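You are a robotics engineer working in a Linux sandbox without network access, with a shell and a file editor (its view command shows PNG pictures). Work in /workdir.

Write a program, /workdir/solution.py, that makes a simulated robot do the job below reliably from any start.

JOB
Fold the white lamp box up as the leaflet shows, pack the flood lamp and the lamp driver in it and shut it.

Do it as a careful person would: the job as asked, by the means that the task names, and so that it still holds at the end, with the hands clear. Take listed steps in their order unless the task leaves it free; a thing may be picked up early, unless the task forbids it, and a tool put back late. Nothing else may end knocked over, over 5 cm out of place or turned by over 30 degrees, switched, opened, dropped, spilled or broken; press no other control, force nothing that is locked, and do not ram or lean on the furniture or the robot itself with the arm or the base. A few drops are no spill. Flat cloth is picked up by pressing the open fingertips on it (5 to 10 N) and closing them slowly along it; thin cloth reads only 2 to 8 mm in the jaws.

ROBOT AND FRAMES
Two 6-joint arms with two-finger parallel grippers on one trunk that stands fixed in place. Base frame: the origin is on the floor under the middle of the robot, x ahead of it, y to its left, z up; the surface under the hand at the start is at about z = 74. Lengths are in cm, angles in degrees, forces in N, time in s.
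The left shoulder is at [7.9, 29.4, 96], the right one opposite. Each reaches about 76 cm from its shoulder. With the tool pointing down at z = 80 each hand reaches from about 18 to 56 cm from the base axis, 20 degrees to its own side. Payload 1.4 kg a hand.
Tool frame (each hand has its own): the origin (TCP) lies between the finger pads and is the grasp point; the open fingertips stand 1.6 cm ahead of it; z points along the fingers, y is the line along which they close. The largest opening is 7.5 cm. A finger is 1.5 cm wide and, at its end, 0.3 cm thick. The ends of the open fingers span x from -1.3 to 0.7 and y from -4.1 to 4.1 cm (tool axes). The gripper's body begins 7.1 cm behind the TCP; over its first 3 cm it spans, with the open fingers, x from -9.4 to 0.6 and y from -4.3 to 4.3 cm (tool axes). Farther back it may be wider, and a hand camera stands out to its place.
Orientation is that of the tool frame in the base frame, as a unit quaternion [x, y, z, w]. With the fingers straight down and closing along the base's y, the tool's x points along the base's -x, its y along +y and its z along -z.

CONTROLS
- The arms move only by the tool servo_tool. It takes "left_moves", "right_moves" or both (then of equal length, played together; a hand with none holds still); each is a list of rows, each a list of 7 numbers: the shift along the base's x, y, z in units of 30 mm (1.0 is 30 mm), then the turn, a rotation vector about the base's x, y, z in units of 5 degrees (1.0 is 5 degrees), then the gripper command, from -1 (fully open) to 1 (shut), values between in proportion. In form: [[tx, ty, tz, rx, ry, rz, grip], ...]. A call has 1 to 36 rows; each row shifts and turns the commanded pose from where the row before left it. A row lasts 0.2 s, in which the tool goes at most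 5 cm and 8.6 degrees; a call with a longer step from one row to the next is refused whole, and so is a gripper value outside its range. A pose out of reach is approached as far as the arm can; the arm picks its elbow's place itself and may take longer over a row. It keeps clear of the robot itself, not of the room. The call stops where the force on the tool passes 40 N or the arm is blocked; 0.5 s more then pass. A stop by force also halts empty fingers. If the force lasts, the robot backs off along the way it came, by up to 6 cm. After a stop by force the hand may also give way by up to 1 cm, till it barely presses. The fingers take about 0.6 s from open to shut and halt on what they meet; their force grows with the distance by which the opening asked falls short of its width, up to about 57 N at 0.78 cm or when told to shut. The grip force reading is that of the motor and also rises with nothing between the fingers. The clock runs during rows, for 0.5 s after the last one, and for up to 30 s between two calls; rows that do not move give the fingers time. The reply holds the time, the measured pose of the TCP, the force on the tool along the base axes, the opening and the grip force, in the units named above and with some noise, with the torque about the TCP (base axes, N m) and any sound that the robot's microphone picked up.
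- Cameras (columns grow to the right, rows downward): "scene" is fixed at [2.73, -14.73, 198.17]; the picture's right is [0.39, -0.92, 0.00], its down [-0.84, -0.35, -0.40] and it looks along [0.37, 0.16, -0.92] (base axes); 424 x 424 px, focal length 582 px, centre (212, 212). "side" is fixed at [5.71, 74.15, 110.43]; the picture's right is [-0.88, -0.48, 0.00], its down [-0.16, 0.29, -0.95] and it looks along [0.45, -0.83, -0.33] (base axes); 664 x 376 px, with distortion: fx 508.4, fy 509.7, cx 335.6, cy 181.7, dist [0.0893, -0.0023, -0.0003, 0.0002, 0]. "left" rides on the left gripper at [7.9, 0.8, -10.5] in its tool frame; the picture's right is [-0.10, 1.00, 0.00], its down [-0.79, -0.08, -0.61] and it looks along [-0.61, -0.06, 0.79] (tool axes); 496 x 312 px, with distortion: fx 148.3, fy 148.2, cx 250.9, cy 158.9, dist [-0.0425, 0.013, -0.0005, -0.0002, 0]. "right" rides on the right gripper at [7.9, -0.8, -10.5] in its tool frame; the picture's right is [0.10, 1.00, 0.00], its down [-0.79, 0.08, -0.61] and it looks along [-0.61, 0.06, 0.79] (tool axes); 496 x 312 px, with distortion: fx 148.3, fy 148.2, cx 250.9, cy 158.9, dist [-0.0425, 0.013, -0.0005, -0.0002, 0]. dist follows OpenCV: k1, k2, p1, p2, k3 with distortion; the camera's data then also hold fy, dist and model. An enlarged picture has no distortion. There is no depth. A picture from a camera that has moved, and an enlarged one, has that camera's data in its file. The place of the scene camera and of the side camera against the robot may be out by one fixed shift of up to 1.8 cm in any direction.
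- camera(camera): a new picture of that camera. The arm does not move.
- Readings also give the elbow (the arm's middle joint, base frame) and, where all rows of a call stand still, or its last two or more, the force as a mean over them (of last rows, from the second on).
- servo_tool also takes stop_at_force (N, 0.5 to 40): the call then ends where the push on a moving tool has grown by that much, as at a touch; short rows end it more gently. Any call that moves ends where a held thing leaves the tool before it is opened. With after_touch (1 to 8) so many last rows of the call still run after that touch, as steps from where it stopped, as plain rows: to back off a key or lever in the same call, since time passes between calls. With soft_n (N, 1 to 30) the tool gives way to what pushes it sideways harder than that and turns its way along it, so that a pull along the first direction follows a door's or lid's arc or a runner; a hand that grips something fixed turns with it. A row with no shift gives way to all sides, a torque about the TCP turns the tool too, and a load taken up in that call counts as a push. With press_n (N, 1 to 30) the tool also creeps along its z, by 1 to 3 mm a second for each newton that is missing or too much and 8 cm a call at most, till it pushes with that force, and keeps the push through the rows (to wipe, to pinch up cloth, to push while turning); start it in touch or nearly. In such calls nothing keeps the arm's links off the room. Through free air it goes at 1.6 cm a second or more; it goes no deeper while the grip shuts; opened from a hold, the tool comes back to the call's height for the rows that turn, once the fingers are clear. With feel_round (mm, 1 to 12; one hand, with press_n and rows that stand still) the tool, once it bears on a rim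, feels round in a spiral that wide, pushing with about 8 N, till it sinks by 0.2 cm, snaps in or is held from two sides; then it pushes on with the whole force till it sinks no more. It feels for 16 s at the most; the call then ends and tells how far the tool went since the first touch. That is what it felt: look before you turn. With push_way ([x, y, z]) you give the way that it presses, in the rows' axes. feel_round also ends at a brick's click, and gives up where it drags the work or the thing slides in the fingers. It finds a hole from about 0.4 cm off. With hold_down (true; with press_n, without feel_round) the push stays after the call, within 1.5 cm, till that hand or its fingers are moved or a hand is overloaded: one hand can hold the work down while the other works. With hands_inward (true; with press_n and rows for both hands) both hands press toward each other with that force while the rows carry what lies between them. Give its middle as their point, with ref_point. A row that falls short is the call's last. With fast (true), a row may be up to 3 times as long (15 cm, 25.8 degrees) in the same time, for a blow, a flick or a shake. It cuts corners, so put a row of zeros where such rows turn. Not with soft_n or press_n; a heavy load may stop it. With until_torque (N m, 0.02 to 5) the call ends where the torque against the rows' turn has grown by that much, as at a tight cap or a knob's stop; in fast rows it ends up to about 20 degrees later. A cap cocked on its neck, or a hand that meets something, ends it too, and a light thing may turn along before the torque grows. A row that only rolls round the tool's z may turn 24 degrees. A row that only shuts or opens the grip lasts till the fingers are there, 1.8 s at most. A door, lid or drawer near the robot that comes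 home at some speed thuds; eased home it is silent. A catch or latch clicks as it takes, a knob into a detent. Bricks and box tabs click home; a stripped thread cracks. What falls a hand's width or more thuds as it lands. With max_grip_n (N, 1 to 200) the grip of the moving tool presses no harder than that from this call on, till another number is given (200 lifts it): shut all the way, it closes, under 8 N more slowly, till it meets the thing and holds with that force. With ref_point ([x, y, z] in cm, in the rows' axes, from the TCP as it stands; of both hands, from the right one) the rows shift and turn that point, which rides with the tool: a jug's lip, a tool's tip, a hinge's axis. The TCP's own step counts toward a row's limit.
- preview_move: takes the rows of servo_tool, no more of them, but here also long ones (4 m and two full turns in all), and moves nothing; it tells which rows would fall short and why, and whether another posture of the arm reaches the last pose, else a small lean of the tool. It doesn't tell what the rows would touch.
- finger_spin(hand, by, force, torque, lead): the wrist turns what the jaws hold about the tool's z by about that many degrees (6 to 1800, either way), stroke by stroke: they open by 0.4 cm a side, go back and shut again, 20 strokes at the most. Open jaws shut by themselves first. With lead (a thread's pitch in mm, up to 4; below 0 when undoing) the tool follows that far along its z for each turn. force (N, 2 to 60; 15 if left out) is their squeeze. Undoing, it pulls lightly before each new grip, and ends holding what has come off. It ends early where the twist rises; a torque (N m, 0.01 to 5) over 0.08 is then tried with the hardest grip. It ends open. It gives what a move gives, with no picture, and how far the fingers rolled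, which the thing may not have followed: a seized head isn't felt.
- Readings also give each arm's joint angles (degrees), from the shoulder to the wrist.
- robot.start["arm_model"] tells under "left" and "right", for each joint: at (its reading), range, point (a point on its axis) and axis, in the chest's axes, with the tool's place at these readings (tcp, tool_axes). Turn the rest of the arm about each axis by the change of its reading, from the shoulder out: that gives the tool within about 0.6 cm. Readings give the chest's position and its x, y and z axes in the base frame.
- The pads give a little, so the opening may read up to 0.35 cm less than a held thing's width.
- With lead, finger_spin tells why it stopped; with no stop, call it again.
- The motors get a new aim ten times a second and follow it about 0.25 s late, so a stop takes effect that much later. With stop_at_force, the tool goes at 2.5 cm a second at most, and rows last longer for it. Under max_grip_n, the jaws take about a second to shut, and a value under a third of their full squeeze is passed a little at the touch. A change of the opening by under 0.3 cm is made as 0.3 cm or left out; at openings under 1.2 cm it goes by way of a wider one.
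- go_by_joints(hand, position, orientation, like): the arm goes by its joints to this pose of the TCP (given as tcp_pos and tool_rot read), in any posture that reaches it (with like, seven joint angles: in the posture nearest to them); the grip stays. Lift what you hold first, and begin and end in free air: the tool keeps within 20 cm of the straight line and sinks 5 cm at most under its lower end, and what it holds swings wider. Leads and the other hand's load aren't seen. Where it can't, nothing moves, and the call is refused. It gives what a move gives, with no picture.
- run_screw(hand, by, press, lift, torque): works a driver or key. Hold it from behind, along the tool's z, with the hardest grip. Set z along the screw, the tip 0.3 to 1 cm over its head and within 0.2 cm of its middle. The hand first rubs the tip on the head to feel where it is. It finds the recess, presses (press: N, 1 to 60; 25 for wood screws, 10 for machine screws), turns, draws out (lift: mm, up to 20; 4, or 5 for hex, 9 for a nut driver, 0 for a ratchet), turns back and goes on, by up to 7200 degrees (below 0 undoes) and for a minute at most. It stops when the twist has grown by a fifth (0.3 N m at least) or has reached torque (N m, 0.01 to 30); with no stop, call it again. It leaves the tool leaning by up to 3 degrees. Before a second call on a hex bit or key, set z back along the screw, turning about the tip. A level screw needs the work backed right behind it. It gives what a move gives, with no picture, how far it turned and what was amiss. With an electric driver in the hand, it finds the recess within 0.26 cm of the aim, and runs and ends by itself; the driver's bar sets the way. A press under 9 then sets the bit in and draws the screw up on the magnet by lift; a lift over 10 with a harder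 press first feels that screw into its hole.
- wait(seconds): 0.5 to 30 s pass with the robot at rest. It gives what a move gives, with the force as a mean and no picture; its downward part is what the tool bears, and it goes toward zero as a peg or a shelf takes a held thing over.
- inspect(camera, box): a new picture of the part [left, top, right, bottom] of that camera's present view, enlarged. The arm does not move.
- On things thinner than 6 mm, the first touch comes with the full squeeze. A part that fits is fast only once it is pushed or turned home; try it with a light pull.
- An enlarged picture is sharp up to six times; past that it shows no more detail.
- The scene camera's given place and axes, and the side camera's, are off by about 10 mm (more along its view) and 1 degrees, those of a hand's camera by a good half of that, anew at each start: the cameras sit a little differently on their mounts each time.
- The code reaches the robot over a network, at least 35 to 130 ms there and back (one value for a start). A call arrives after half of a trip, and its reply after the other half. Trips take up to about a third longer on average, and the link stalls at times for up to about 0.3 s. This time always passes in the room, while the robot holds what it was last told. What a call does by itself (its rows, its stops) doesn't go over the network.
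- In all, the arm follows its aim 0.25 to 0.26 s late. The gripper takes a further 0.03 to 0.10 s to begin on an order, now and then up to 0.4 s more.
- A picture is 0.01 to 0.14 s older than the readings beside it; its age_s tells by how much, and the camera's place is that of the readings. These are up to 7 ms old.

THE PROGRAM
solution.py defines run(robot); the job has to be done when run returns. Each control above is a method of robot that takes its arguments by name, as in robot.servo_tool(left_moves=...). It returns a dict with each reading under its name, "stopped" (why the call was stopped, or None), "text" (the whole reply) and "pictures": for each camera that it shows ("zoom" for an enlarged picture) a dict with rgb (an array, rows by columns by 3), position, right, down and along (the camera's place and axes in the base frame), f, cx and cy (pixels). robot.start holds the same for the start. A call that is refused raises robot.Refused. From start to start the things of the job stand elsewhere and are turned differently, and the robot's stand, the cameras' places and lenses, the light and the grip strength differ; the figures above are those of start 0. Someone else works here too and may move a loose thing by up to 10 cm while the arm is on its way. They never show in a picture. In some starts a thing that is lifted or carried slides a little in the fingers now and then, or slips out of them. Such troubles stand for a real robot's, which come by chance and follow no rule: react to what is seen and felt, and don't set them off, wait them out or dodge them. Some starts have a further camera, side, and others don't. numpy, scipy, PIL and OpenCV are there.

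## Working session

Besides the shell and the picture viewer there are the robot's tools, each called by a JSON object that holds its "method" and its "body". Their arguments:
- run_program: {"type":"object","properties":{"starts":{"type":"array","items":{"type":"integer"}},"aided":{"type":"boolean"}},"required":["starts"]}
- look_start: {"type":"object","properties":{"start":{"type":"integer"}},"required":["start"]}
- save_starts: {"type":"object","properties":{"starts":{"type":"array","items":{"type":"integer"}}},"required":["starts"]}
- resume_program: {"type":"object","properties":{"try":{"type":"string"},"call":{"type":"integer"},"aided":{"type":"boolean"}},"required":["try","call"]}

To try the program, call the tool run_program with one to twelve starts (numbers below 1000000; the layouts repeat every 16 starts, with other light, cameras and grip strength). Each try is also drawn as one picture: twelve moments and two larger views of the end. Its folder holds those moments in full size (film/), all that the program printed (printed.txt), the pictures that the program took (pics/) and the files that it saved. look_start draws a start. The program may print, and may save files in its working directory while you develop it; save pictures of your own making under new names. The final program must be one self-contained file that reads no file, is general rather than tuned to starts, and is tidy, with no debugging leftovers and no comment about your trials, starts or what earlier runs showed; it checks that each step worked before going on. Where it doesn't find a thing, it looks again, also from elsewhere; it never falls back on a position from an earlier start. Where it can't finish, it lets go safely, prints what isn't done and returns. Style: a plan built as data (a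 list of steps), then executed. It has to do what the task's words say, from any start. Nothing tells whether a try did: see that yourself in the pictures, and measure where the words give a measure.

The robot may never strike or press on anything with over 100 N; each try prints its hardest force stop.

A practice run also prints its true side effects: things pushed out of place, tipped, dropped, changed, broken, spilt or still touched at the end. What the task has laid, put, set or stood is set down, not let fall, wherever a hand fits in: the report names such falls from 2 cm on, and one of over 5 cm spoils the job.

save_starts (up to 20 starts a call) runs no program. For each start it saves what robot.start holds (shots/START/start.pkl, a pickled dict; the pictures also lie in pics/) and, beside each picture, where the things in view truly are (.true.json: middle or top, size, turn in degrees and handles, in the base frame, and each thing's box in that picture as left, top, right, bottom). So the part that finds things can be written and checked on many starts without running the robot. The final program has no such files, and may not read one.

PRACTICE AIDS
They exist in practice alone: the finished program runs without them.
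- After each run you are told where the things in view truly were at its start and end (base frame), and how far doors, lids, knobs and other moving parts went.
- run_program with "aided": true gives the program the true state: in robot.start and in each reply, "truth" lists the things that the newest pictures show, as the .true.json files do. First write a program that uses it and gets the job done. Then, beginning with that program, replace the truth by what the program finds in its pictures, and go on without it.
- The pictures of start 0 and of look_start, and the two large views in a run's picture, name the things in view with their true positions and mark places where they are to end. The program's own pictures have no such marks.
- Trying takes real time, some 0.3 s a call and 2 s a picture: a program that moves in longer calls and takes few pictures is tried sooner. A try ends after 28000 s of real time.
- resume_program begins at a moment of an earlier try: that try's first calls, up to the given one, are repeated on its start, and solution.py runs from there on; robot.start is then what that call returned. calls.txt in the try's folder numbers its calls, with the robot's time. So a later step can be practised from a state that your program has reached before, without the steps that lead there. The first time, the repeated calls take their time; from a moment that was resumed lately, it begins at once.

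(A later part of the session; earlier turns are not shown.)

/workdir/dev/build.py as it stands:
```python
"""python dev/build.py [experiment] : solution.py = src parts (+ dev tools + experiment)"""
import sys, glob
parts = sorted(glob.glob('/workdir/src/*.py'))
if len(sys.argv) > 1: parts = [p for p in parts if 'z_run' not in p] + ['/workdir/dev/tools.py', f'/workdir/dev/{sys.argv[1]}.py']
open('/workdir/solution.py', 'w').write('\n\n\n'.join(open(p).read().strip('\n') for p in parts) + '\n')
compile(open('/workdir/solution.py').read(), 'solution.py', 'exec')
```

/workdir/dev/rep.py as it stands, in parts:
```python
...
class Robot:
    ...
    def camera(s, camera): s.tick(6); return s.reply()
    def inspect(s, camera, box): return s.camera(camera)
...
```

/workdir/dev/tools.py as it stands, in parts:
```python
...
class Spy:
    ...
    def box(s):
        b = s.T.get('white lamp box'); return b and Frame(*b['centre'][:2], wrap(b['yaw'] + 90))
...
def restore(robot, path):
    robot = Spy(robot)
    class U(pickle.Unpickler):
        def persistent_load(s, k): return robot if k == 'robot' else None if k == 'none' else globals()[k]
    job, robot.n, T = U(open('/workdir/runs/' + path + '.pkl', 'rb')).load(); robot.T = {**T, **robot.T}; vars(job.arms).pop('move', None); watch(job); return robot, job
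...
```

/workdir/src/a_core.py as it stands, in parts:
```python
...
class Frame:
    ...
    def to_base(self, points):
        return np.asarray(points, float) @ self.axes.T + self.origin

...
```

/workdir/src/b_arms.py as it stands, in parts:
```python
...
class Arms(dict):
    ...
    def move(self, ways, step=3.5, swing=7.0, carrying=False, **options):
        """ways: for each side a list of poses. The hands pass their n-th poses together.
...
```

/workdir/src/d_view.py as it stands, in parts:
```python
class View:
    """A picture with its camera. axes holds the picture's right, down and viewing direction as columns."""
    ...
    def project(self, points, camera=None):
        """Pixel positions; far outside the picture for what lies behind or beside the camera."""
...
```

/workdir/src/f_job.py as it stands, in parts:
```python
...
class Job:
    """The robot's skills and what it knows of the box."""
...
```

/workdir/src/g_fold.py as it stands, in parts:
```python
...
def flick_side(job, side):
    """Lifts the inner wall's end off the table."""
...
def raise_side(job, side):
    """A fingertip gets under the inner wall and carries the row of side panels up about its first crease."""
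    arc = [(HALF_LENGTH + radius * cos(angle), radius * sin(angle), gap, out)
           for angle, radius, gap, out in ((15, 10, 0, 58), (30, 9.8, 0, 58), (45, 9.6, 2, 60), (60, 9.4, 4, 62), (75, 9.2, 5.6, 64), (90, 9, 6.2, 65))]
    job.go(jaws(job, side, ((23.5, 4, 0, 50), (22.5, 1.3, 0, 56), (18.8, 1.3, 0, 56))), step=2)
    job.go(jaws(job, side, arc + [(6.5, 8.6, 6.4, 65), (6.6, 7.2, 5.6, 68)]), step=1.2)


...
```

```bash
cd /workdir && cat dev/lg.py; python dev/lg.py 035_start0 71 | cut -c1-260
```

```text
"""python dev/lg.py RUN [first [last]] : the log, with only the changed parts of the state"""
import sys, re, glob
run = sys.argv[1]; path = (glob.glob(f"/workdir/runs/{run}/log.txt") or glob.glob(f"/workdir/runs/{run}*/log.txt"))[0]; lo = int(sys.argv[2]) if len(sys.argv) > 2 else 0; hi = int(sys.argv[3]) if len(sys.argv) > 3 else 9999; last = {}; lastbox = ''
for l in open(path):
    m = re.match(r'(\d+):', l); n = int(m[1]) if m else lo
    if ' SEE box' in l or not lo <= n <= hi: continue
    m = re.search(r'box (\S+ \S+ \S+ t\S+) (.*)', l)
    if m:
        now = dict(re.findall(r'(\w+)=(-?\d+)', m[2])); ch = {k: now.get(k, '0') for k in {**last, **now} if abs(int(now.get(k, 0)) - int(last.get(k, 0))) > 1}
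        last.update(ch); l = l[:m.start()] + (f'box {m[1]} ' if m[1] != lastbox else '') + ' '.join(f'{k}={v}' for k, v in ch.items()); lastbox = m[1]
    l = re.sub(r'\[\s+', '[', re.sub(r'\s+', ' ', l)); l = re.sub(r'e\[-?0\.[0-4]? ?-?0\.[0-4]? ?-?0\.[0-4]? ?\]', '', l); l = re.sub(r'F\[-?[012] -?[012] -?[012]\]', '', l)
    print(l[:260])
71:150s l[18.6 1.1 12.9] box 41.1 0.2 2 t0 front=90 back=87 tuck=4 lfe=-13 lbe=-11 rfe=-13 rbe=-11
71:150s CP turned 
72:153s r[-2.4 -3.3 0.9] l[-2.7 21.8 13. ] front=88
73:155s r[-2.6 -3.6 -0.1]F[0 1 16] front=86
74:158s l[6.9 11.3 1.5]e[-0.5 0.1 -1. ] 
75:166s l[5.8 5.5 4.2]e[1.4 0. 1.2] back=67 lbe=166
76:168s l[2.5 15. 5.6] lbe=94
77:171s l[-7.3 11.1 2.5] lfe=-11
78:177s l[-4.9 5.7 3.2]e[-1. -0.2 0.1] front=71 lfe=157
79:180s l[-2.4 15. 5.6] front=73 lfe=88
80:181s r[-3.8 -4.1 13. ] 
81:183s r[-2.9 -21.2 16. ] 
82:187s l[-2.3 3.2 0.8] r[-2.7 -22.1 13.1] 
83:189s l[-2.6 3.6 -0.1]F[0 -1 16] 
84:191s TEXT right hand out of reach, approached as far as the arm can: row 9 (row 9: joint 4 at its end (1 is at the shoulder); short by 0.3 cm and 2.0 degrees) 
84:191s r[7.8 -16. 9.2] 
86:200s r[5.6 -5.9 3.9]e[1.1 -0.3 0.9] 
87:203s r[3.1 -15.2 5.2]e[-0.3 -0.3 -0.8] 
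88:206s r[-8.5 -11.3 1.4] 
89:212s r[-5.6 -5.8 2.8]e[-1.7 -0. -0.3] front=65 rfe=163
90:214s r[-3.7 -15.2 5.1]e[-0.5 -0.2 -0.9] front=73 rfe=92
91:216s l[-3.5 4.1 13.1]e[0.6 -0.2 0.1] 
91:216s CP ears 
92:220s l[-0. 3.9 0.8] r[-3.3 -22.5 12.3]e[-0.3 -0.5 -0.7] 
93:222s l[-0.2 4.3 -0.1]F[-1 0 17] 
94:226s r[-8.6 -6.9 2.2]e[-0.7 -0.1 -0.5] 
95:228s r[-5.7 -7. 3.1]e[-0.4 -0.2 -0.5] front=92
96:230s r[-7.1 -20.1 11.6] 
97:233s r[-3.2 -23.1 0.4]e[-0.7 -0.5 -0.6] 
98:236s r[-2.8 -21.1 -0.4]e[-0.3 0.5 -0.4]F[-2 -10 7] 
99:238s r[-2.7 -18.3 5. ]e[-0.2 -1.8 0.2]F[-1 -4 5] rt=6 ri=53
100:240s r[-3. -24.2 4.3]e[-0.5 -0.6 -0.7] rt=0 ri=23
101:243s r[11.6 -9.8 8.3]e[-0.6 -0.3 -0.7] back=71
102:246s r[3.5 -10.3 9.8]e[0.4 -0.7 -0.9] back=91 lid=-5 rw=42
103:248s r[2.3 -21.2 10.2]e[-0.7 -0.2 -0.8] back=86 lid=-2 rw=18
103:248s CP righted 
104:250s r[-2.5 -19.1 0.7]e[-0.8 -0.3 -0.6] rt=2
105:254s r[-2.2 -7.8 4.6]e[-0.5 -0.2 -0. ] back=76 rt=15 ri=59 ro=90
106:257s r[-2.5 -8.3 2.5]e[-0.8 -0.5 -1.3]F[1 0 26] rt=82 ri=34 ro=85
108:263s r[-2.2 -8.2 4.1]e[-0.5 -0.6 -0.9] rfe=89 rt=56 ri=55 ro=67
109:268s r[-2. -7.9 2.4] rt=82 ri=87 ro=89
110:269s r[-1.9 -8.4 2.5]e[-0.2 -0.1 -0.5] rt=73 ri=106
110:269s tab 8.03 0.19 89.8 72.9 106.3 
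111:271s r[-1.9 -8.4 2.5]e[-0.2 -0.1 -0.5]F[3 2 0] 
112:273s r[-2.4 -8.5 2.1]e[-0.7 -0.2 -0.9]F[1 2 17] rt=78 ri=102
113:274s TEXT heard: click 
113:274s r[-2.7 -8.7 1.8]e[-0.9 -0.4 -1.2]F[1 2 20] rt=89 ri=92
115:279s r[-2.1 -8.5 2. ]e[-0.4 -0.1 -0.6]F[-1 1 11] rt=91 ri=89
115:279s tab 8.14 0.04 89.6 91.2 89.2 
116:280s l[-0.2 5.1 12.9] 
117:285s l[-2.8 24.2 6.9] 
117:285s CP right 
118:286s l[-2.5 22.7 1. ] 
119:289s l[-2.2 21.2 -0.3]F[-1 10 4] box 41.2 0.2 2 t0 
120:292s l[-2.2 16.3 5. ]F[-1 3 1] box 41.1 -0.2 2 t0 lt=9 li=72
121:294s l[-2.6 23.8 4.8] box 41.2 -0.2 2 t0 lt=0 li=34
122:296s l[-2. 18.9 1.1] 
123:300s l[1.1 10.5 4.7]e[2.7 3. 0.1]F[-2 15 5] box 42.7 -3.4 -4 t0 rt=93 li=36 lo=19
124:303s l[-2.1 8.5 1.7]e[-0.4 0.6 -2.1]F[3 -1 23] box 42.7 -3.3 -4 t0 li=34 lo=14
126:310s l[-2.2 9.2 3.6]e[-0.4 1.6 -1.4]F[-6 6 1] box 43.5 -4.1 -9 t0 ri=87 lt=-5 li=36 lo=28
127:311s r[-2.2 -9.1 1.8]e[-0.6 -0.7 -1. ] box 42.0 -5.1 -16 t5 front=88 rt=91 lt=-8 li=31 lo=30
128:314s r[-3.5 -19.6 12.2]e[-0.5 -0.6 -0.8] box 41.8 -5.1 -16 t6 lfe=84 lo=28
129:318s l[-0.8 7.1 3.8]e[0.6 -1. 1. ] box 43.8 -7.9 -16 t4 lfe=89 lo=82
130:320s l[-0.6 7.3 4. ]e[0.8 -1.3 1. ]F[2 -2 4] box 44.3 -7.5 -14 t5 lt=-11 li=22 lo=90
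130:320s tab 7.44 12.88 90.2 -10.9 21.9 
131:321s l[-0.6 7.4 4.1]e[0.8 -1.3 1.1]F[1 -1 3] box 43.9 -7.2 -18 t1 lt=-4 li=8
132:323s l[-1.2 7.5 3.6]e[0.2 -1. 0.6]F[0 0 20] box 43.9 -7.2 -18 t2 
133:324s l[-1.3 7.5 3.4]e[0.1 -0.9 0.4]F[0 0 23] 
134:326s TEXT stopped in row 3 (left hand): the arm was blocked; the commanded pose is now the measured one 
134:326s l[-0.7 7.3 4. ]F[-1 0 6] 
136:331s l[-1. 7.5 3.6]e[0.5 -1. 1. ]F[-3 1 24] 
136:331s tab 8.02 12.99 90.4 -4.3 9.0 
137:332s l[-1.8 9.4 3.3]e[0.2 1. 0.5]F[-1 2 3] box 45.4 -8.3 -19 t5 front=83 lfe=86 ri=89 lt=-6 li=39 lo=70
138:335s l[-4.2 19.7 11.1]e[-0.9 1. -1.9] box 40.8 4.9 -23 t42 front=87 lfe=90 lid=0 lt=-9 li=10 lo=90
139:340s tab 8.02 0.05 89.5 90.7 88.6 
139:340s tab 8.45 13.00 90.4 -8.9 10.0 
139:340s CP sides box 40.3 4.8 -24 t43 rbe=-9
```

```bash
cd /workdir && cat dev/e26.py dev/mont.py dev/vw.py dev/h.py; ls runs/035_start0 runs/035_start0/film
```

```text
Job.see = true_see
def run(robot):
    robot, g = restore(robot, '031_start0/cp_124'); g.see(); say = robot.say; side = -1; job = g
    def rep(): tab(robot); say('   gap', g.arms[-1].gap, g.arms.reading['right_finger_force'])
    job.go(jaws(job, side, [(8.35, 2.6, 0, 0)] * 4), max_grip_n=14); rep()
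    for f in (8, 15, 22, 28):
        job.go(jaws(job, side, [(8.35, 2.6, 0, 0, 0, f)] * 2), step=0.4); rep()
    checkpoint(g, 'pressed')
    job.go(jaws(job, side, [(8.35, 2.6, 0, 0, 0, 0)]), step=1); rep()
    job.go(jaws(job, side, [(6.85, 2.6, 3, 0)] * 3), max_grip_n=200); rep()
    job.go(jaws(job, side, [(6.85, 9, 3, 0)]), step=1); tab(robot); checkpoint(g, 'left')
import sys
from PIL import Image, ImageDraw
import numpy as np
def mont(files, out, cols=3, scale=1.0, gain=1.0):
    ims=[Image.open(f).convert('RGB') for f in files]
    ims=[i.resize((int(i.width*scale),int(i.height*scale)),Image.LANCZOS) for i in ims]
    w=max(i.width for i in ims); h=max(i.height for i in ims)
    M=Image.new('RGB',(w*cols,h*((len(ims)+cols-1)//cols)))
    for k,i in enumerate(ims):
        if gain!=1: i=Image.fromarray((255*(np.asarray(i)/255.)**(1/gain)).astype(np.uint8))
        ImageDraw.Draw(i).text((3,3),files[k].split('/')[-1][:-4],fill=(255,255,0))
        M.paste(i,(k%cols*w,k//cols*h))
    M.save(out)
if __name__=='__main__':
    mont(sys.argv[4:],'/workdir/pics/m.png',int(sys.argv[1]),float(sys.argv[2]),float(sys.argv[3]))
import pickle,time,glob,sys
for p in sorted(glob.glob('/workdir/src/*.py')): exec(open(p).read())
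np.set_printoptions(precision=2, suppress=True, linewidth=200)
def load(f):
    d=pickle.load(open(f,'rb')); v=d['view']; A=v['axes']
    V=View(dict(rgb=d['rgb'],position=v['place'],right=A[:,0],down=A[:,1],along=A[:,2],f=v['focal'][0],fy=v['focal'][1],cx=v['centre'][0],cy=v['centre'][1],dist=v['lens'])); V.clear=d['clear'].astype(np.float32); V.side=v.get('side'); V.d=d; return V
def sheet(ims,cols=3,w=None,out='/workdir/pics/m.png'):
    ims=[np.uint8(np.clip(i,0,255)) for i in ims]
    if w: ims=[cv2.resize(i,(w,int(i.shape[0]*w/i.shape[1])),interpolation=cv2.INTER_AREA) for i in ims]
    H=max(i.shape[0] for i in ims); W=max(i.shape[1] for i in ims); M=np.zeros((H*-(-len(ims)//cols),W*cols,3),np.uint8)
    for k,i in enumerate(ims): M[k//cols*H:k//cols*H+i.shape[0],k%cols*W:k%cols*W+i.shape[1]]=i if i.ndim==3 else i[...,None]
    cv2.imwrite(out,M[...,::-1])
"""harness for the replica: exec the src parts, with truth-based seeing"""
import sys, time, os, glob, copy; sys.path.insert(0, '/workdir/dev')
import rep
from rep import Robot
for p in sorted(glob.glob('/workdir/src/*.py')): exec(compile(open(p).read(), p, 'exec'))
np.set_printoptions(precision=1, suppress=True, linewidth=220)
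def short(n): return ''.join(w[0] for w in n.split()) if ' ' in n else n
TRUE = {'front wall': 'front', 'back wall': 'back', 'lid': 'lid', 'tuck flap': 'tuck'}
for _n in NAME.values(): TRUE.update({f'{_n} {a}': f'{_n} {b}' for a, b in (('front ear',) * 2, ('back ear',) * 2, ('lid wing', 'wing'), ('outer wall', 'outer'), ('wall top', 'top'), ('inner wall', 'inner'))})
UNTRUE = {v: k for k, v in TRUE.items()}
class Rig(Job):
    def __init__(s, v=1, yaw=0, angles={}, noise=0, snap=0, **kw):
        s.robot = s.r = Robot(yaw=yaw - 90, angles={UNTRUE[k]: a for k, a in angles.items()}, **kw); s.arms = Arms(s.r); s.v, s.noise, s.snap = v, noise, snap; s.items = {}; s.rng = np.random.default_rng(kw.get('seed', 0) + 50); s.see(); s.limits = []
    def true(s):
        b = rep.truth(s.r.reply())['box']; return Frame(*b['centre'][:2], wrap(b['yaw'] + 90)), {TRUE[k]: a for k, a in s.r.angles().items()}, b['tilt']
    def see(s, *a, **k):
        s.box, s.angles, _ = s.true(); s.box = s.box.moved(*s.rng.normal(size=3) * s.noise * vec(1, 1, 3))
    def work_place(s): return Frame(41, 0, 0)
    def state(s):
        b, a, t = s.true(); return f'{b.x:.1f} {b.y:.1f} {b.yaw:.0f} t{t} ' + ' '.join(f'{short(k)}={v:.0f}' for k, v in a.items() if abs(v) > 1.5) + ' ' + ''.join(h[0].upper() for h in s.r.locked)
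    def go(s, ways, frame=None, **k):
        s.r.hits = {}; ok = Job.go(s, ways, frame, **k); t = s.arms.reading['text']
        if t: s.limits.append(t)
        if s.snap: s.r.snap(str(len(s.r.frames)))
        if s.v: print(f"{len(s.r.frames) - 1}|{s.r.d.time:.0f}s", *[f"{NAME[side][0]}{s.box.from_base(s.arms[side].pose().tip)}F{s.arms[side].force.round().astype(int)}" for side in ways], s.state(), t,
              sorted({'-'.join(short(x) if x in rep.PAN else x.split('.')[0].replace('left ', 'L').replace('right ', 'R').replace('finger', 'f') for x in k) for k in s.r.hits}) if s.v > 1 else '')
        return ok
VAR = [dict(), dict(mu=1., kb=1.35), dict(my=.5, kb=1.), dict(mu=.4, my=.25), dict(fric=1.4, err=1, seed=1, noise=.25), dict(fric=.7, err=1, seed=2, noise=.25, mu=1.), dict(err=1, seed=3, imp=5, noise=.25, mut=.7), dict(err=1, seed=4, noise=.25, mu=.8)]
def many(trial, cases):
    from multiprocessing import Pool
    with Pool(2) as p: return p.map(trial, cases, 1)
FAR = {'flood lamp': (30, 42, 0), 'lamp driver': (30, -42, 0)}
runs/035_start0:
calls.txt
cp_103.pkl
cp_117.pkl
cp_139.pkl
cp_37.pkl
cp_67.pkl
cp_71.pkl
cp_91.pkl
film
film.png
log.txt
pics
printed.txt
solution.py

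runs/035_start0/film:
00_0s.png
01_17s.png
02_41s.png
03_61s.png
04_85s.png
05_101s.png
06_130s.png
07_158s.png
08_203s.png
09_238s.png
10_301s.png
11_341s.png
```

```bash
cd /workdir && cat dev/rep.py; cat /tmp/r6.py
```

```text
"""Offline replica (development only)."""
import mujoco, numpy as np, cv2, sys
from PIL import Image
from scipy.spatial import ConvexHull
exec(open('/workdir/dev/base.py').read() + open('/workdir/dev/kin.py').read())
T = 0.2
def f(v, k=0.01): return ' '.join(f'{x * k:.6f}' for x in np.ravel(v))
def arc(c, r, a0, a1, n=5): return [(c[0] + r * np.cos(a), c[1] + r * np.sin(a)) for a in np.radians(np.linspace(a0, a1, n))]
def rect(u0, u1, v0, v1): return [(u0, v0), (u1, v0), (u1, v1), (u0, v1)]
PAN = {'box': (None, None, None, [rect(-7.92, 7.92, -5.1, 5.1)] + [rect(*sorted((k * a, k * b)), c, d) for k in (1, -1) for a, b, c, d in ((7.92, 8.55, -5.1, -1.05), (7.92, 8.55, 1.05, 5.1), (8.26, 8.55, -1.05, 1.05))], 0),
       'front wall': ('box', (0, -5.1), (-1, 0), [rect(-8.33, 8.33, -11.3, -5.1)], 16.7),
       'back wall': ('box', (0, 5.1), (1, 0), [rect(-8.33, 8.33, 5.1, 11.3)], 16.7),
       'lid': ('back wall', (0, 11.3), (1, 0), [rect(-7.75, 7.75, 11.3, 21.23)], 15.5),
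       'tuck flap': ('lid', (0, 21.23), (1, 0), [[(-7.33, 21.23), (7.33, 21.23)] + arc((5.03, 24.55), 2.3, 0, 90) + arc((-5.03, 24.55), 2.3, 90, 180)], 14.7)}
for nm, s in (('left', -1), ('right', 1)):
    M = lambda P, t=1: [(s * u, t * v) for u, v in P]
    ear = [(8.36, 5.3), (12.6, 5.3), (13.05, 5.7), (13.05, 9.6), (10.45, 11.0), (8.36, 11.15)]
    PAN[nm + ' front ear'] = ('front wall', (s * 8.338, 0), (0, -s), [M(ear, -1)], 5.85)
    PAN[nm + ' back ear'] = ('back wall', (s * 8.338, 0), (0, -s), [M(ear)], 5.85)
    PAN[nm + ' outer wall'] = ('box', (s * 8.58, 0), (0, -s), [M(rect(8.58, 14.77, -5.2, 5.2))], 10.4)
    PAN[nm + ' wall top'] = (nm + ' outer wall', (s * 14.77, 0), (0, -s), [M(rect(14.77, 15.26, -4.9, 4.9))], 9.8)
    PAN[nm + ' inner wall'] = (nm + ' wall top', (s * 15.26, 0), (0, -s), [M([(15.26, -4.9), (21.3, -4.65), (21.3, 4.65), (15.26, 4.9)]), M(rect(21.2, 21.5, -.9, .9))], 9.8)
    PAN[nm + ' lid wing'] = ('lid', (s * 7.75, 0), (0, -s), [M([(7.75, 11.5), (9.2, 11.8), (10.5, 12.6), (12.1, 14.1), (12.98, 15.8), (12.98, 19.05), (7.75, 20.9)])], 9.4)
FING = [(1.6, -0.5, 0.27), (-1, -3.1, 0.7), (-2.6, -5.2, 1.3), (-4.3, -9.0, 2.0), (-5.6, -9.8, 2.4)]
def xml(P):
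    meshes = []; 
    def mesh(V):
        meshes.append(f'<mesh name="m{len(meshes)}" vertex="{f(V)}"/>'); return f'm{len(meshes) - 1}'
    def panel(n):
        par, pv, ax, polys, L = PAN[n]
        if par is None: o = f'<body name="box" pos="{f([P["x"], P["y"], 74 + T / 2])}" euler="0 0 {P["yaw"]}"><freejoint name="box"/>'
        else: o = f'<body name="{n}"><joint name="{n}" pos="{f([*pv, 0])}" axis="{ax[0]} {ax[1]} 0" range="{P["lo"]} {P["hi"]}" stiffness="1"  solreffriction="0.004 1" solimpfriction="0.9999 0.9999 0.001" damping="{P["damp"] * L / 10}" armature="{P["arm"]}"/>'
        for j, Q in enumerate(polys): o += f'<geom name="{n}{"." * j}" class="card" mesh="{mesh([(u, v, z) for u, v in Q for z in (-T / 2, T / 2)])}"/>'
        for h, k in (('left', -1), ('right', 1)):
            if n == 'box': o += f'<site name="{h}slot" pos="{f((k * 8.09, 0, .3))}"/>'
            if n == h + ' inner wall': o += f'<site name="{h}tab" pos="{f((k * 21.15, 0, 0))}"/>'
        return o + ''.join(panel(k) for k in PAN if PAN[k][0] == n) + '</body>'
    def arm(h):
        s = SIDE[h]; fr = [0.3, 1.3, 0.9, 0.22, 0.18, 0.2]; am = [.032, .032, .032, .0018, .0018, .0018]; kd = [5, 5, 5, 1.5, 1.5, 1.5]; kp = [80, 80, 80, 10, 10, 10]
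        J = lambda i, ax, ref=0: f'<joint name="{h}{i}" axis="{ax}" ref="{ref}" frictionloss="{fr[i] * P["fric"]}" armature="{am[i]}" damping="{kd[i]}" stiffness="{kp[i]}" solreffriction="0.004 1" solimpfriction="0.99 0.999 0.001"/>'
        B = lambda n, p: f'<body name="{h}{n}" pos="{f(p)}" gravcomp="1">'
        o = B('a', (6, 30 * s, 96)) + J(0, f'0 0 {-s}') + '<geom class="arm" type="cylinder" size=".035 .03" mass=".2"/>'
        o += B('b', (2, 0, 0)) + J(1, '0 1 0') + '<geom class="arm" type="capsule" fromto="0 0 0 0 0 .264" size=".035" mass="1.3"/>'
        o += B('c', (0, 0, 26.4)) + J(2, '0 1 0') + f'<geom class="arm" type="capsule" fromto="0 0 0 {f(ry(-13.76) @ A(0, 0, 25.22))}" size=".033" mass=".9"/>'
        o += B('d', ry(-13.76) @ A(0, 0, 25.22)) + J(3, '0 1 0') + '<geom class="arm" type="capsule" fromto="0 0 0 -.04 0 .07" size=".03" mass=".45"/>'
        o += B('e', (0, 0, 7.4)) + J(4, f'{-s} 0 0', 90) + '<geom class="arm" type="cylinder" pos="0 0 .005" size=".03 .035" mass=".35"/>'
        o += B('f', (0, 0, 0)) + J(5, f'0 0 {-s}') + '<geom class="arm" type="cylinder" pos="0 0 .06" size=".029 .025" mass=".4"/>'
        o += B('tool', (4.36, 0, 16.64)) + f'<geom name="{h} body" class="arm" type="box" pos="{f((-4.4, 0, -8.1))}" size="{f((5, 4.3, 1))}" mass=".2"/>'
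        o += f'<geom name="{h} stalk" class="arm" type="capsule" fromto="{f((-2, 0, -12.4, 8, .8 * s, -12))}" size=".005" mass=".01"/><geom name="{h} cam" class="arm" type="box" pos="{f((8.9, .8 * s, -11.8))}" euler="0 -37.7 0" size=".012 .012 .012" mass=".03"/>'
        for k in (1, -1):
            o += B(f'fin{k}', (0, 0, 0)) + f'<joint name="{h}g{k}" type="slide" axis="0 {k} 0" range="0 .0375" armature=".5" damping="150" solreflimit="0.004 1"/>'
            for i, (a, b) in enumerate(zip(FING, FING[1:])):
                o += f'<geom name="{h} finger{k}.{i}" class="fin" mass=".015" mesh="{mesh([(x, k * y, z) for z, x0, t in (a, b) for x in (x0, .6) for y in (0, t)])}"/>'
            o += f'<geom name="{h} slide{k}" class="fin" type="box" mass=".01" pos="{f((-4.4, k * 1.2, -6.3))}" size="{f((5, 1.2, .7))}"/></body>'
        return o + '</body>' * 7
    W = panel('box'); arms = ''
    for h, bit in (('left', 2), ('right', 4)): arms += arm(h).replace('class="arm"', f'class="arm" contype="{bit}" conaffinity="{7 - bit}"').replace('class="fin"', f'class="fin" contype="{bit}" conaffinity="{7 - bit}"')
    items = ''.join(f'<body name="{n}" pos="{f((*P[n][:2], 74 + z[2] / 2))}" euler="0 0 {P[n][2]}"><freejoint name="{n}"/><geom name="{n}" type="box" size="{f(A(*z) / 2)}" mass="{m}" rgba="{c}" friction=".6"/></body>' for n, z, m, c in (('flood lamp', (5.6, 5, 2.4), .08, '.8 .7 .1 1'), ('lamp driver', (7, 3.2, 1.8), .05, '.3 .4 .8 1')))
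    return f'''<mujoco><option timestep="0.002" integrator="implicitfast" cone="elliptic" impratio="{P["imp"]}"><flag multiccd="enable"/></option>
<default><geom solref="0.004 1" solimp="0.95 0.99 0.001"/><default class="card"><geom type="mesh" solimp="{P["ci"]} {1 - (1 - P["ci"]) / 5} 0.001" density="{P["dens"]}" friction="{P["mu"]}" rgba=".95 .95 .9 1"/></default>
<default class="arm"><geom rgba=".4 .4 .45 1" friction=".5"/></default><default class="fin"><geom type="mesh" rgba=".6 .35 .3 1" friction="{P["muf"]}"/></default></default>
<asset>{"".join(meshes)}</asset><worldbody><geom name="table" type="plane" pos="0 0 .74" size="1 1 .1" friction="{P["mut"]}" rgba=".1 .4 .3 1"/>
<geom name="platform" type="box" pos="0 0 .86" size=".15 .42 .03" contype="0" conaffinity="6" rgba=".3 .3 .3 1" group="3"/>{W}{items}{arms}</worldbody>
<equality>{"".join(f'<connect name="{h}lock" site1="{h}tab" site2="{h}slot" active="false" solref="0.02 1"/>' for h in SIDE)}{"".join(f'<joint joint1="{h}g1" joint2="{h}g-1" solref="0.004 1"/>' for h in SIDE)}</equality>
<actuator>{"".join(f'<position name="{h}{k}" joint="{h}g{k}" kp="14000" forcerange="-57 57"/>' for h in SIDE for k in (1, -1))}</actuator></mujoco>'''
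DEF = dict(x=33, y=0, yaw=-90, my=.35, kb=1.35, ci=.99, rev=25, ey=16, keep=.55, lock=.15, damp=0.002, arm=2e-5, dens=250, mu=0.8, mut=1.0, muf=1.0, imp=10, fric=1.0, lo=-90, hi=178, err=0.0, seed=0, angles={})
DEF['flood lamp'] = (30, 32, 10); DEF['lamp driver'] = (30, -32, 20)
class Refused(Exception): pass
class Robot:
    Refused = Refused
    def __init__(s, **kw):
        s.P = P = {**DEF, **kw}; s.m = m = mujoco.MjModel.from_xml_string(xml(P)); s.d = d = mujoco.MjData(m); s.rng = np.random.default_rng(P['seed'])
        s.qa = {h: [m.joint(f'{h}{i}').qposadr[0] for i in range(6)] for h in SIDE}; s.names = [n for n in PAN if n != 'box']
        s.ca = np.array([m.joint(n).qposadr[0] for n in s.names]); s.ey = np.radians(P['ey']); s.top = np.full(len(s.ca), s.ey); s.extra = np.zeros(len(s.ca)); s.cj = [m.joint(n).id for n in s.names]; s.my = np.array([P['my'] * PAN[n][4] / 100 * (P['kb'] if 'top' in n else 1) for n in s.names]); m.jnt_stiffness[s.cj] = s.my / s.ey
        s.off = {h: s.rng.normal(size=6) * P['err'] * A(.2, .2, .3, .5, .5, .8) for h in SIDE}
        s.cmd = {}; s.aim = {}; s.q = {}; s.g = {h: -1. for h in SIDE}; s.hits = {}; s.frames = []; s.fmax = 0; s.rec = 0; s.locked = set()
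        for h in SIDE:
            s.cmd[h] = (A(32, 20 * SIDE[h], 95), DOWN.copy()); s.aim[h] = ik(h, *s.cmd[h])[0]; s.q[h] = [s.aim[h].copy() for _ in range(3)]
            d.qpos[s.qa[h]] = m.qpos_spring[s.qa[h]] = np.radians(s.aim[h] + s.off[h])
            for k in (1, -1): d.joint(f'{h}g{k}').qpos = d.actuator(f'{h}{k}').ctrl = .0375
        for n, a in P['angles'].items():
            d.joint(n).qpos = np.radians(a); ref = a * .9 - np.sign(a); m.qpos_spring[m.joint(n).qposadr[0]] = np.radians(ref); s.top[s.names.index(n)] = np.radians(max(ref, 0) / P['keep'] + P['ey'])
        s.ref = m.qpos_spring[s.ca].copy(); s.z = d.qpos[s.ca] - .015 * np.sign(d.qpos[s.ca]); m.qpos_spring[s.ca] = d.qpos[s.ca]
        mujoco.mj_forward(m, d); s.start = s.reply()
    def tick(s, n):
        m, d, P = s.m, s.d, s.P
        for _ in range(n):
            for h in SIDE:
                Q = s.q[h]; Q[0] += (s.aim[h] - Q[0]) * .2; Q[1] += (Q[0] - Q[1]) * .2
                m.qpos_spring[s.qa[h]] = np.radians(Q[1] + s.off[h])
                for k in (1, -1): d.actuator(f'{h}{k}').ctrl = (1 - s.g[h]) / 2 * .0375 - .004 * (s.g[h] > .99)
            for _ in range(2):
                mujoco.mj_step(m, d, 4)
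                q = d.qpos[s.ca]; e = s.ey; s.top = np.maximum(s.top, q); cap = P['keep'] * (s.top - e); s.extra = np.maximum(s.extra, s.extra + ((P['keep'] + .07) * (q - e) - cap - s.extra) * .008 / 5); cap = cap + s.extra
                s.ref = np.minimum(np.clip(s.ref, q - .1, q + np.radians(P['rev'])), cap); s.z = np.clip(s.z, q - .015, q + .015); k, kf = s.my / (s.top - cap), s.my / 8 / .015; m.jnt_stiffness[s.cj] = k + kf; m.qpos_spring[s.ca] = (k * s.ref + kf * s.z) / (k + kf)
            for h, k in (('left', -1), ('right', 1)):
                b, w = d.body('box'), d.body(h + ' inner wall'); tab = (w.xpos + w.xmat.reshape(3, 3) @ A(k * .2115, 0, 0) - b.xpos) @ b.xmat.reshape(3, 3) * 100
                if h not in s.locked and abs(tab[0] - k * 8.09) < .2 and tab[2] < .35: s.locked.add(h); s.heard = 'heard: click'
            for i in range(d.ncon):
                a, b = (m.geom(g).name.rstrip('.') for g in d.contact.geom[i])
                if a.split(' ')[0] in SIDE and a not in PAN or b.split(' ')[0] in SIDE and b not in PAN or not a or not b: s.hits[tuple(sorted((a or 'arm', b or 'arm')))] = 1
            if s.rec and int(d.time / s.rec) != int((d.time - .016) / s.rec): s.snap()
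    def servo_tool(s, left_moves=None, right_moves=None, stop_at_force=None, fast=False, max_grip_n=None, **kw):
        for h, r in (('left', left_moves), ('right', right_moves)):
            if r is not None and max_grip_n:
                for k in (1, -1): s.m.actuator(f'{h}{k}').forcerange = (-min(max_grip_n, 57), 57)
        M = {h: np.array(r, float) for h, r in (('left', left_moves), ('right', right_moves)) if r is not None}; stopped = None; text = ''
        for r in M.values():
            if len(r) > 36 or np.linalg.norm(r[:, :3], axis=1).max() * 3 > 5 * (3 if fast else 1) + 1e-6 or np.linalg.norm(r[:, 3:6], axis=1).max() * 5 > 8.6 * (3 if fast else 1): raise Refused(str(r))
        for i in range(len(next(iter(M.values())))):
            a = {}
            for h, r in M.items():
                p, R = s.cmd[h]; s.cmd[h] = (p + r[i, :3] * 3, Rot.from_rotvec(r[i, 3:6] * 5, degrees=True).as_matrix() @ R); s.g[h] = r[i, 6]
                q, mg = ik(h, *s.cmd[h]); w = s.cmd[h][0] - s.cmd[h][1] @ A(4.36, 0, 16.64)
                if mg < 0 or w[0] < 23 and w[2] < 100: text = f'LIMIT {h} {q.round()} wrist {w.round()}'
                a[h] = (s.aim[h].copy(), np.clip(q, LIMITS[:, 0], LIMITS[:, 1]))
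            for k in range(1, 7):
                for h in M: s.aim[h] = a[h][0] + (a[h][1] - a[h][0]) * k / 6
                s.tick(2)
        s.tick(36); return s.reply(stopped, text)
    def wait(s, seconds): s.tick(int(seconds / .016)); return s.reply()
    def camera(s, camera): s.tick(6); return s.reply()
    def inspect(s, camera, box): return s.camera(camera)
    def angles(s): return dict(zip(s.names, np.degrees(s.d.qpos[s.ca])))
    def reply(s, stopped=None, text=''):
        text += getattr(s, 'heard', ''); s.heard = ''; d = s.d; r = dict(stopped=stopped, text=text, clock=round(d.time, 1), pictures={})
        for h in SIDE:
            q = np.degrees(d.qpos[s.qa[h]]) - s.off[h]; p, R, _ = fk(h, q); F = np.zeros(3); w = np.zeros(6)
            for i in range(d.ncon):
                for sg, g in zip((-1, 1), d.contact.geom[i]):
                    if s.m.body(s.m.geom_bodyid[g]).name.startswith(h) and s.m.geom(g).name.rstrip('.') not in PAN:
                        mujoco.mj_contactForce(s.m, d, i, w); F += sg * d.contact.frame[i].reshape(3, 3).T @ w[:3]
            r.update({h + '_tcp_pos': p, h + '_tool_rot': Rot.from_matrix(R).as_quat(), h + '_wrist_force': F.round(1), h + '_finger_gap': round(d.joint(h + 'g1').qpos[0] * 200, 2), h + '_finger_force': 0, h + '_joint angles': np.insert(q, 2, 0)})
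        r['truth'] = [dict(name='white lamp box ' + n, now=a) for n, a in s.angles().items()]
        for n, k in (('box', 'white lamp box'), ('flood lamp',) * 2, ('lamp driver',) * 2):
            R = d.body(n).xmat.reshape(3, 3); r['truth'].append(dict(name=k, centre=[round(x, 1) for x in d.body(n).xpos * 100], yaw=round(np.degrees(np.arctan2(R[1, 0], R[0, 0])), 1), tilt=round(np.degrees(np.arccos(min(1, R[2, 2]))))))
        return r
    VIEW = dict(az=150, el=25, at=(0, 0, 5), half=20)
    def snap(s, label='', **kw):
        V = {**s.VIEW, **kw}; m, d = s.m, s.d; w, h = 400, 300
        R = rz(V['az']) @ ry(-V['el']); c = d.body('box').xpos * 100 + A(*V['at']); k = w / 2 / V['half']
        Z = np.full((h, w), -1e9); I = np.zeros((h, w, 3)); G = np.full((h, w), -1); I[:] = (.1, .35, .27)
            t = m.geom_type[g]; z = m.geom_size[g]
            if t == 0 or m.geom_group[g] == 3 or m.body(m.geom_bodyid[g]).name[-2:] in ('ta', 'tb', 'tc'): continue
            if t == 7: i = m.geom_dataid[g]; X = m.mesh_vert[m.mesh_vertadr[i]:m.mesh_vertadr[i] + m.mesh_vertnum[i]]
            elif t == 6: X = np.array([(a, b, e) for a in (-1, 1) for b in (-1, 1) for e in (-1, 1)]) * z
            else: X = np.array([(z[0] * np.cos(a), z[0] * np.sin(a), e * z[1]) for a in np.arange(8) * np.pi / 4 for e in (-1, 1)])
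            X = ((X @ d.geom_xmat[g].reshape(3, 3).T + d.geom_xpos[g]) * 100 - c) @ R; H = ConvexHull(X)
            for tri, eq in zip(H.simplices, H.equations):
                if eq[0] < .02: continue
                uv = np.c_[w / 2 + X[tri, 1] * k, h / 2 - X[tri, 2] * k]; mk = np.zeros((h, w), np.uint8); cv2.fillConvexPoly(mk, (uv * 16).astype(np.int32), 1, 8, 4); yy, xx = np.nonzero(mk)
                zz = np.minimum(-(eq[3] + eq[1] * (xx - w / 2) / k + eq[2] * (h / 2 - yy) / k) / eq[0], X[tri, 0].max()); ok = zz > Z[yy, xx]; yy, xx = yy[ok], xx[ok]
                Z[yy, xx] = zz[ok]; G[yy, xx] = g; I[yy, xx] = m.geom_rgba[g, :3] * (.55 + .45 * abs(eq[:3] @ A(.6, -.4, .7)))
        I[1:, 1:][(G[1:, 1:] != G[:-1, 1:]) | (G[1:, 1:] != G[1:, :-1])] *= .5
        im = (I * 255).clip(0, 255).astype(np.uint8); cv2.putText(im, f'{label} {d.time:.1f}', (4, 14), 0, .45, (255, 255, 0)); s.frames.append(im)
    def sheet(s, cols=4, n=16):
        F = s.frames if len(s.frames) <= n else [s.frames[int(i)] for i in np.linspace(0, len(s.frames) - 1, n)]; F = F + [F[0] * 0] * (-len(F) % cols)
        Image.fromarray(np.vstack([np.hstack(F[i:i + cols]) for i in range(0, len(F), cols)])).save('/workdir/pics/m.png')
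exec(open('/workdir/dev/h.py').read())
A={'front':91,'back':91,'lid':1,'left front ear':88,'right front ear':88,'left back ear':88,'right back ear':85}
def trial(P,v=0):
    g=Rig(v,yaw=0,x=41,y=0,snap=0,angles=A,**{**P,**FAR}); g.r.VIEW=dict(az=180,el=8,at=(0,-10,6),half=13); g.v=0; g.go({1:[(32,22,12)],-1:[(32,22,12)]},BASE)
    f=lambda s:s[s.index('front'):s.index(' lfe')]+s[s.index(' rfe'):]; out=[]
    hold_floor(g,1); g.v=v; flick_side(g,-1); g.r.rec=.5*(v>0)
    for step in (raise_side,crease_top,roll_side,lock_side): step(g,-1); out+=[f(g.state()),'|']
    return g if v else (*out,round(g.r.d.time),g.limits[:1])
if len(sys.argv)>1:
    for r in many(trial,VAR): print(*r)
else: g=trial({},2); g.r.sheet(4,12)
```

```bash
cd /workdir && cat >> dev/tools.py <<'EOF'
def snap(job, tag='', cam='scene', size=130):
    v = View(job.robot.start['pictures'][cam] if cam in job.robot.start['pictures'] else job.robot.camera(camera=cam)['pictures'][cam]); c = v.project(job.box.to_base([0, 0, 4])); h, w = v.light.shape
    x, y = int(np.clip(c[0] - size, 0, w - 2 * size)), int(np.clip(c[1] - size * .75, 0, h - size * 1.5))
    n = job.robot.n; im = job.robot.r.inspect(camera=cam, box=[x, y, x + 2 * size, y + int(size * 1.5)])['pictures']['zoom']['rgb']; job.robot.n += 1
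    cv2.imwrite(f's_{n:03d}_{tag}.png', np.asarray(im)[..., ::-1])
class slow:
    """with slow(job): every pose is a call of its own"""
    def __init__(s, job, cam=None, size=130): s.job, s.cam, s.size = job, cam, size
    def __enter__(s):
        s.move = move = s.job.arms.move
        def each(ways, **k):
            for n in range(max(map(len, ways.values()))):
                ok = move({side: [w[min(n, len(w) - 1)]] for side, w in ways.items()}, **k)
                if s.cam: snap(s.job, '', s.cam, s.size)
            return ok
        s.job.arms.move = each
    def __exit__(s, *a): s.job.arms.move = s.move
EOF
cat > dev/e28.py <<'EOF'
Job.see = true_see
def run(robot):
    robot, g = restore(robot, '035_start0/cp_117'); g.see(); L, R = 1, -1
    flick_side(g, L)
    with slow(g, 'side', 200): raise_side(g, L)
EOF
python dev/build.py e28
```

```text
(no output)
```

{"method": "resume_program", "body": {"try": "035_start0", "call": 117, "aided": true}}

```text
start 0: the program ran to its end; ended at 308 s after 37 calls; force stops 0; side effects: sales box right side is still touched; sales box right inner is still touched; sales box left side is still touched; picture: runs/036_start0/film.png
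truly, at the start (base frame, cm): white lamp box middle [44.1, 5.0, 74.1], turned -27.0 degrees; flood lamp middle [42.2, 34.8, 75.2], turned 115.0 degrees; white lamp box inside top [44.3, 5.4, 74.2], turned -27.0 degrees; lamp driver middle [49.5, -24.1, 74.9], turned 42.0 degrees; white lamp box left back ear middle [38.3, 16.9, 74.1], turned to 0.0 degrees (shut 90.0, open 0.0); white lamp box left lid wing middle [42.5, 24.2, 74.1], turned to 0.0 degrees (shut 90.0, open 0.0); white lamp box left inner wall middle [27.8, 13.2, 74.1], turned to -0.0 degrees (shut 90.0, open 0.0); white lamp box left wall top middle [30.7, 11.8, 74.1], turned to -0.0 degrees (shut 90.0, open 0.0); white lamp box left outer wall middle [33.7, 10.3, 74.1], turned to -0.0 degrees (shut 90.0, open 0.0); white lamp box front wall middle [40.4, -2.3, 74.1], turned to 0.0 degrees (shut 90.0, open 0.0); white lamp box left front ear middle [31.1, 2.6, 74.1], turned to -0.0 degrees (shut 90.0, open 0.0); white lamp box back wall middle [47.8, 12.4, 74.1], turned to -0.0 degrees (shut 90.0, open 0.0); white lamp box lid middle [51.4, 19.6, 74.1], turned to -0.0 degrees (shut 90.0, open 0.0); white lamp box right front ear middle [50.0, -6.9, 74.1], turned to -0.0 degrees (shut 90.0, open 0.0); white lamp box tuck flap middle [54.9, 26.5, 74.1], turned to -0.0 degrees (shut 90.0, open 0.0); white lamp box right outer wall middle [54.6, -0.2, 74.1], turned to -0.0 degrees (shut 90.0, open 0.0)
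truly, at the end (base frame, cm): white lamp box middle [42.4, -2.7, 74.1], turned -93.0 degrees; flood lamp middle [38.7, 35.0, 75.2], turned -179.0 degrees; white lamp box inside top [42.8, -2.7, 74.2], turned -93.0 degrees; lamp driver middle [40.1, -33.0, 74.9], turned 0.0 degrees; white lamp box right front ear middle [39.1, -10.8, 77.0], turned to 89.9 degrees (shut 90.0, open 0.0); white lamp box right inner wall middle [42.0, -10.8, 77.2], turned to 87.8 degrees (shut 90.0, open 0.0); white lamp box right outer wall middle [41.9, -11.2, 77.2], turned to 90.4 degrees (shut 90.0, open 0.0); white lamp box right wall top middle [41.9, -10.9, 80.3], turned to 92.6 degrees (shut 90.0, open 0.0); white lamp box left front ear middle [40.1, 5.9, 77.0], turned to 87.8 degrees (shut 90.0, open 0.0); white lamp box left wall top middle [43.3, 11.4, 77.4], turned to -0.8 degrees (shut 90.0, open 0.0); white lamp box left outer wall middle [43.1, 8.6, 75.7], turned to 30.7 degrees (shut 90.0, open 0.0); white lamp box left inner wall middle [43.4, 13.0, 80.2], turned to 33.7 degrees (shut 90.0, open 0.0); white lamp box left back ear middle [46.6, 5.3, 77.5], turned to 93.5 degrees (shut 90.0, open 0.0); white lamp box front wall middle [37.4, -2.4, 77.2], turned to 91.0 degrees (shut 90.0, open 0.0); white lamp box right back ear middle [48.0, -13.6, 76.8], turned to -10.9 degrees (shut 90.0, open 0.0); white lamp box back wall middle [48.3, -3.0, 77.1], turned to 75.5 degrees (shut 90.0, open 0.0)
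truly, parts that move: white lamp box left back ear turns from 90 (shut) to 0 (open) degrees: 0 at the start, -25.6 to 166.5 on the way, 93.5 at the end; white lamp box left lid wing turns from 90 (shut) to 0 (open) degrees: 0 at the start, 0 to 0.3 on the way, 0.2 at the end; white lamp box left inner wall turns from 90 (shut) to 0 (open) degrees: -0 at the start, -0.1 to 75.8 on the way, 33.7 at the end; white lamp box left wall top turns from 90 (shut) to 0 (open) degrees: -0 at the start, -1.9 to 11.5 on the way, -0.8 at the end; white lamp box left outer wall turns from 90 (shut) to 0 (open) degrees: -0 at the start, -0 to 33.1 on the way, 30.7 at the end; white lamp box front wall turns from 90 (shut) to 0 (open) degrees: 0 at the start, 0 to 153.5 on the way, 91 at the end; white lamp box left front ear turns from 90 (shut) to 0 (open) degrees: -0 at the start, -28.3 to 157.1 on the way, 87.8 at the end; white lamp box back wall turns from 90 (shut) to 0 (open) degrees: -0 at the start, -0 to 151.5 on the way, 75.5 at the end
```

```bash
cd /workdir && python dev/lg.py 036_start0 | cut -c1-200; python dev/mont.py 3 0.55 1.3 $(ls runs/036_start0/s_*.png | tail -n 9)
```

```text
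118:286s l[-2.5 22.7 1. ] box 41.1 0.2 2 t0 front=91 back=76 tuck=4 lfe=88 lbe=94 rfe=90 rbe=-11 rw=17 ro=90 rt=92 ri=89
119:289s l[-2.2 21.1 -0.3]F[-1 11 5] box 41.2 0.2 2 t0 
120:292s l[-2.2 16.3 5. ] box 41.1 -0.2 2 t0 lt=9 li=72
121:294s l[-2.6 23.8 4.8] box 41.2 -0.2 2 t0 lt=0 li=34
122:295s l[-2.5 23.5 3.3]e[-0.8 0. -0.7] 
125:296s l[-2.1 22.5 0.8]e[-0.4 0. -0.5] 
128:298s l[-2.2 18.8 1. ]e[-0.5 -0. -0.3] 
131:299s l[-1.7 18.5 2.2] lt=2 lo=2
134:300s l[-1.7 17.3 4.4]e[-0. 0.2 -0.5] lt=4 li=45 lo=11
137:302s l[-1.8 16.2 5.3]e[-0.1 0.3 -0.6] lt=8 li=58 lo=19
140:303s l[-1.6 14.5 6. ] lt=12 li=76
143:304s l[-1.5 13. 6. ]e[0.1 0.8 -0.4]F[0 5 3] lt=2 li=38 lo=32
146:305s l[-0.3 11.7 6.2]e[1.3 1.8 0. ]F[-5 12 6] box 41.9 -1.4 -1 t0 lt=-1
149:307s l[0.8 10.4 6.3]e[2.4 2.6 0.6]F[-6 17 9] box 42.4 -2.7 -3 t0 
152:308s l[-1.5 8.1 3.8]e[0.2 0.5 -0.9] li=34 lo=26
```

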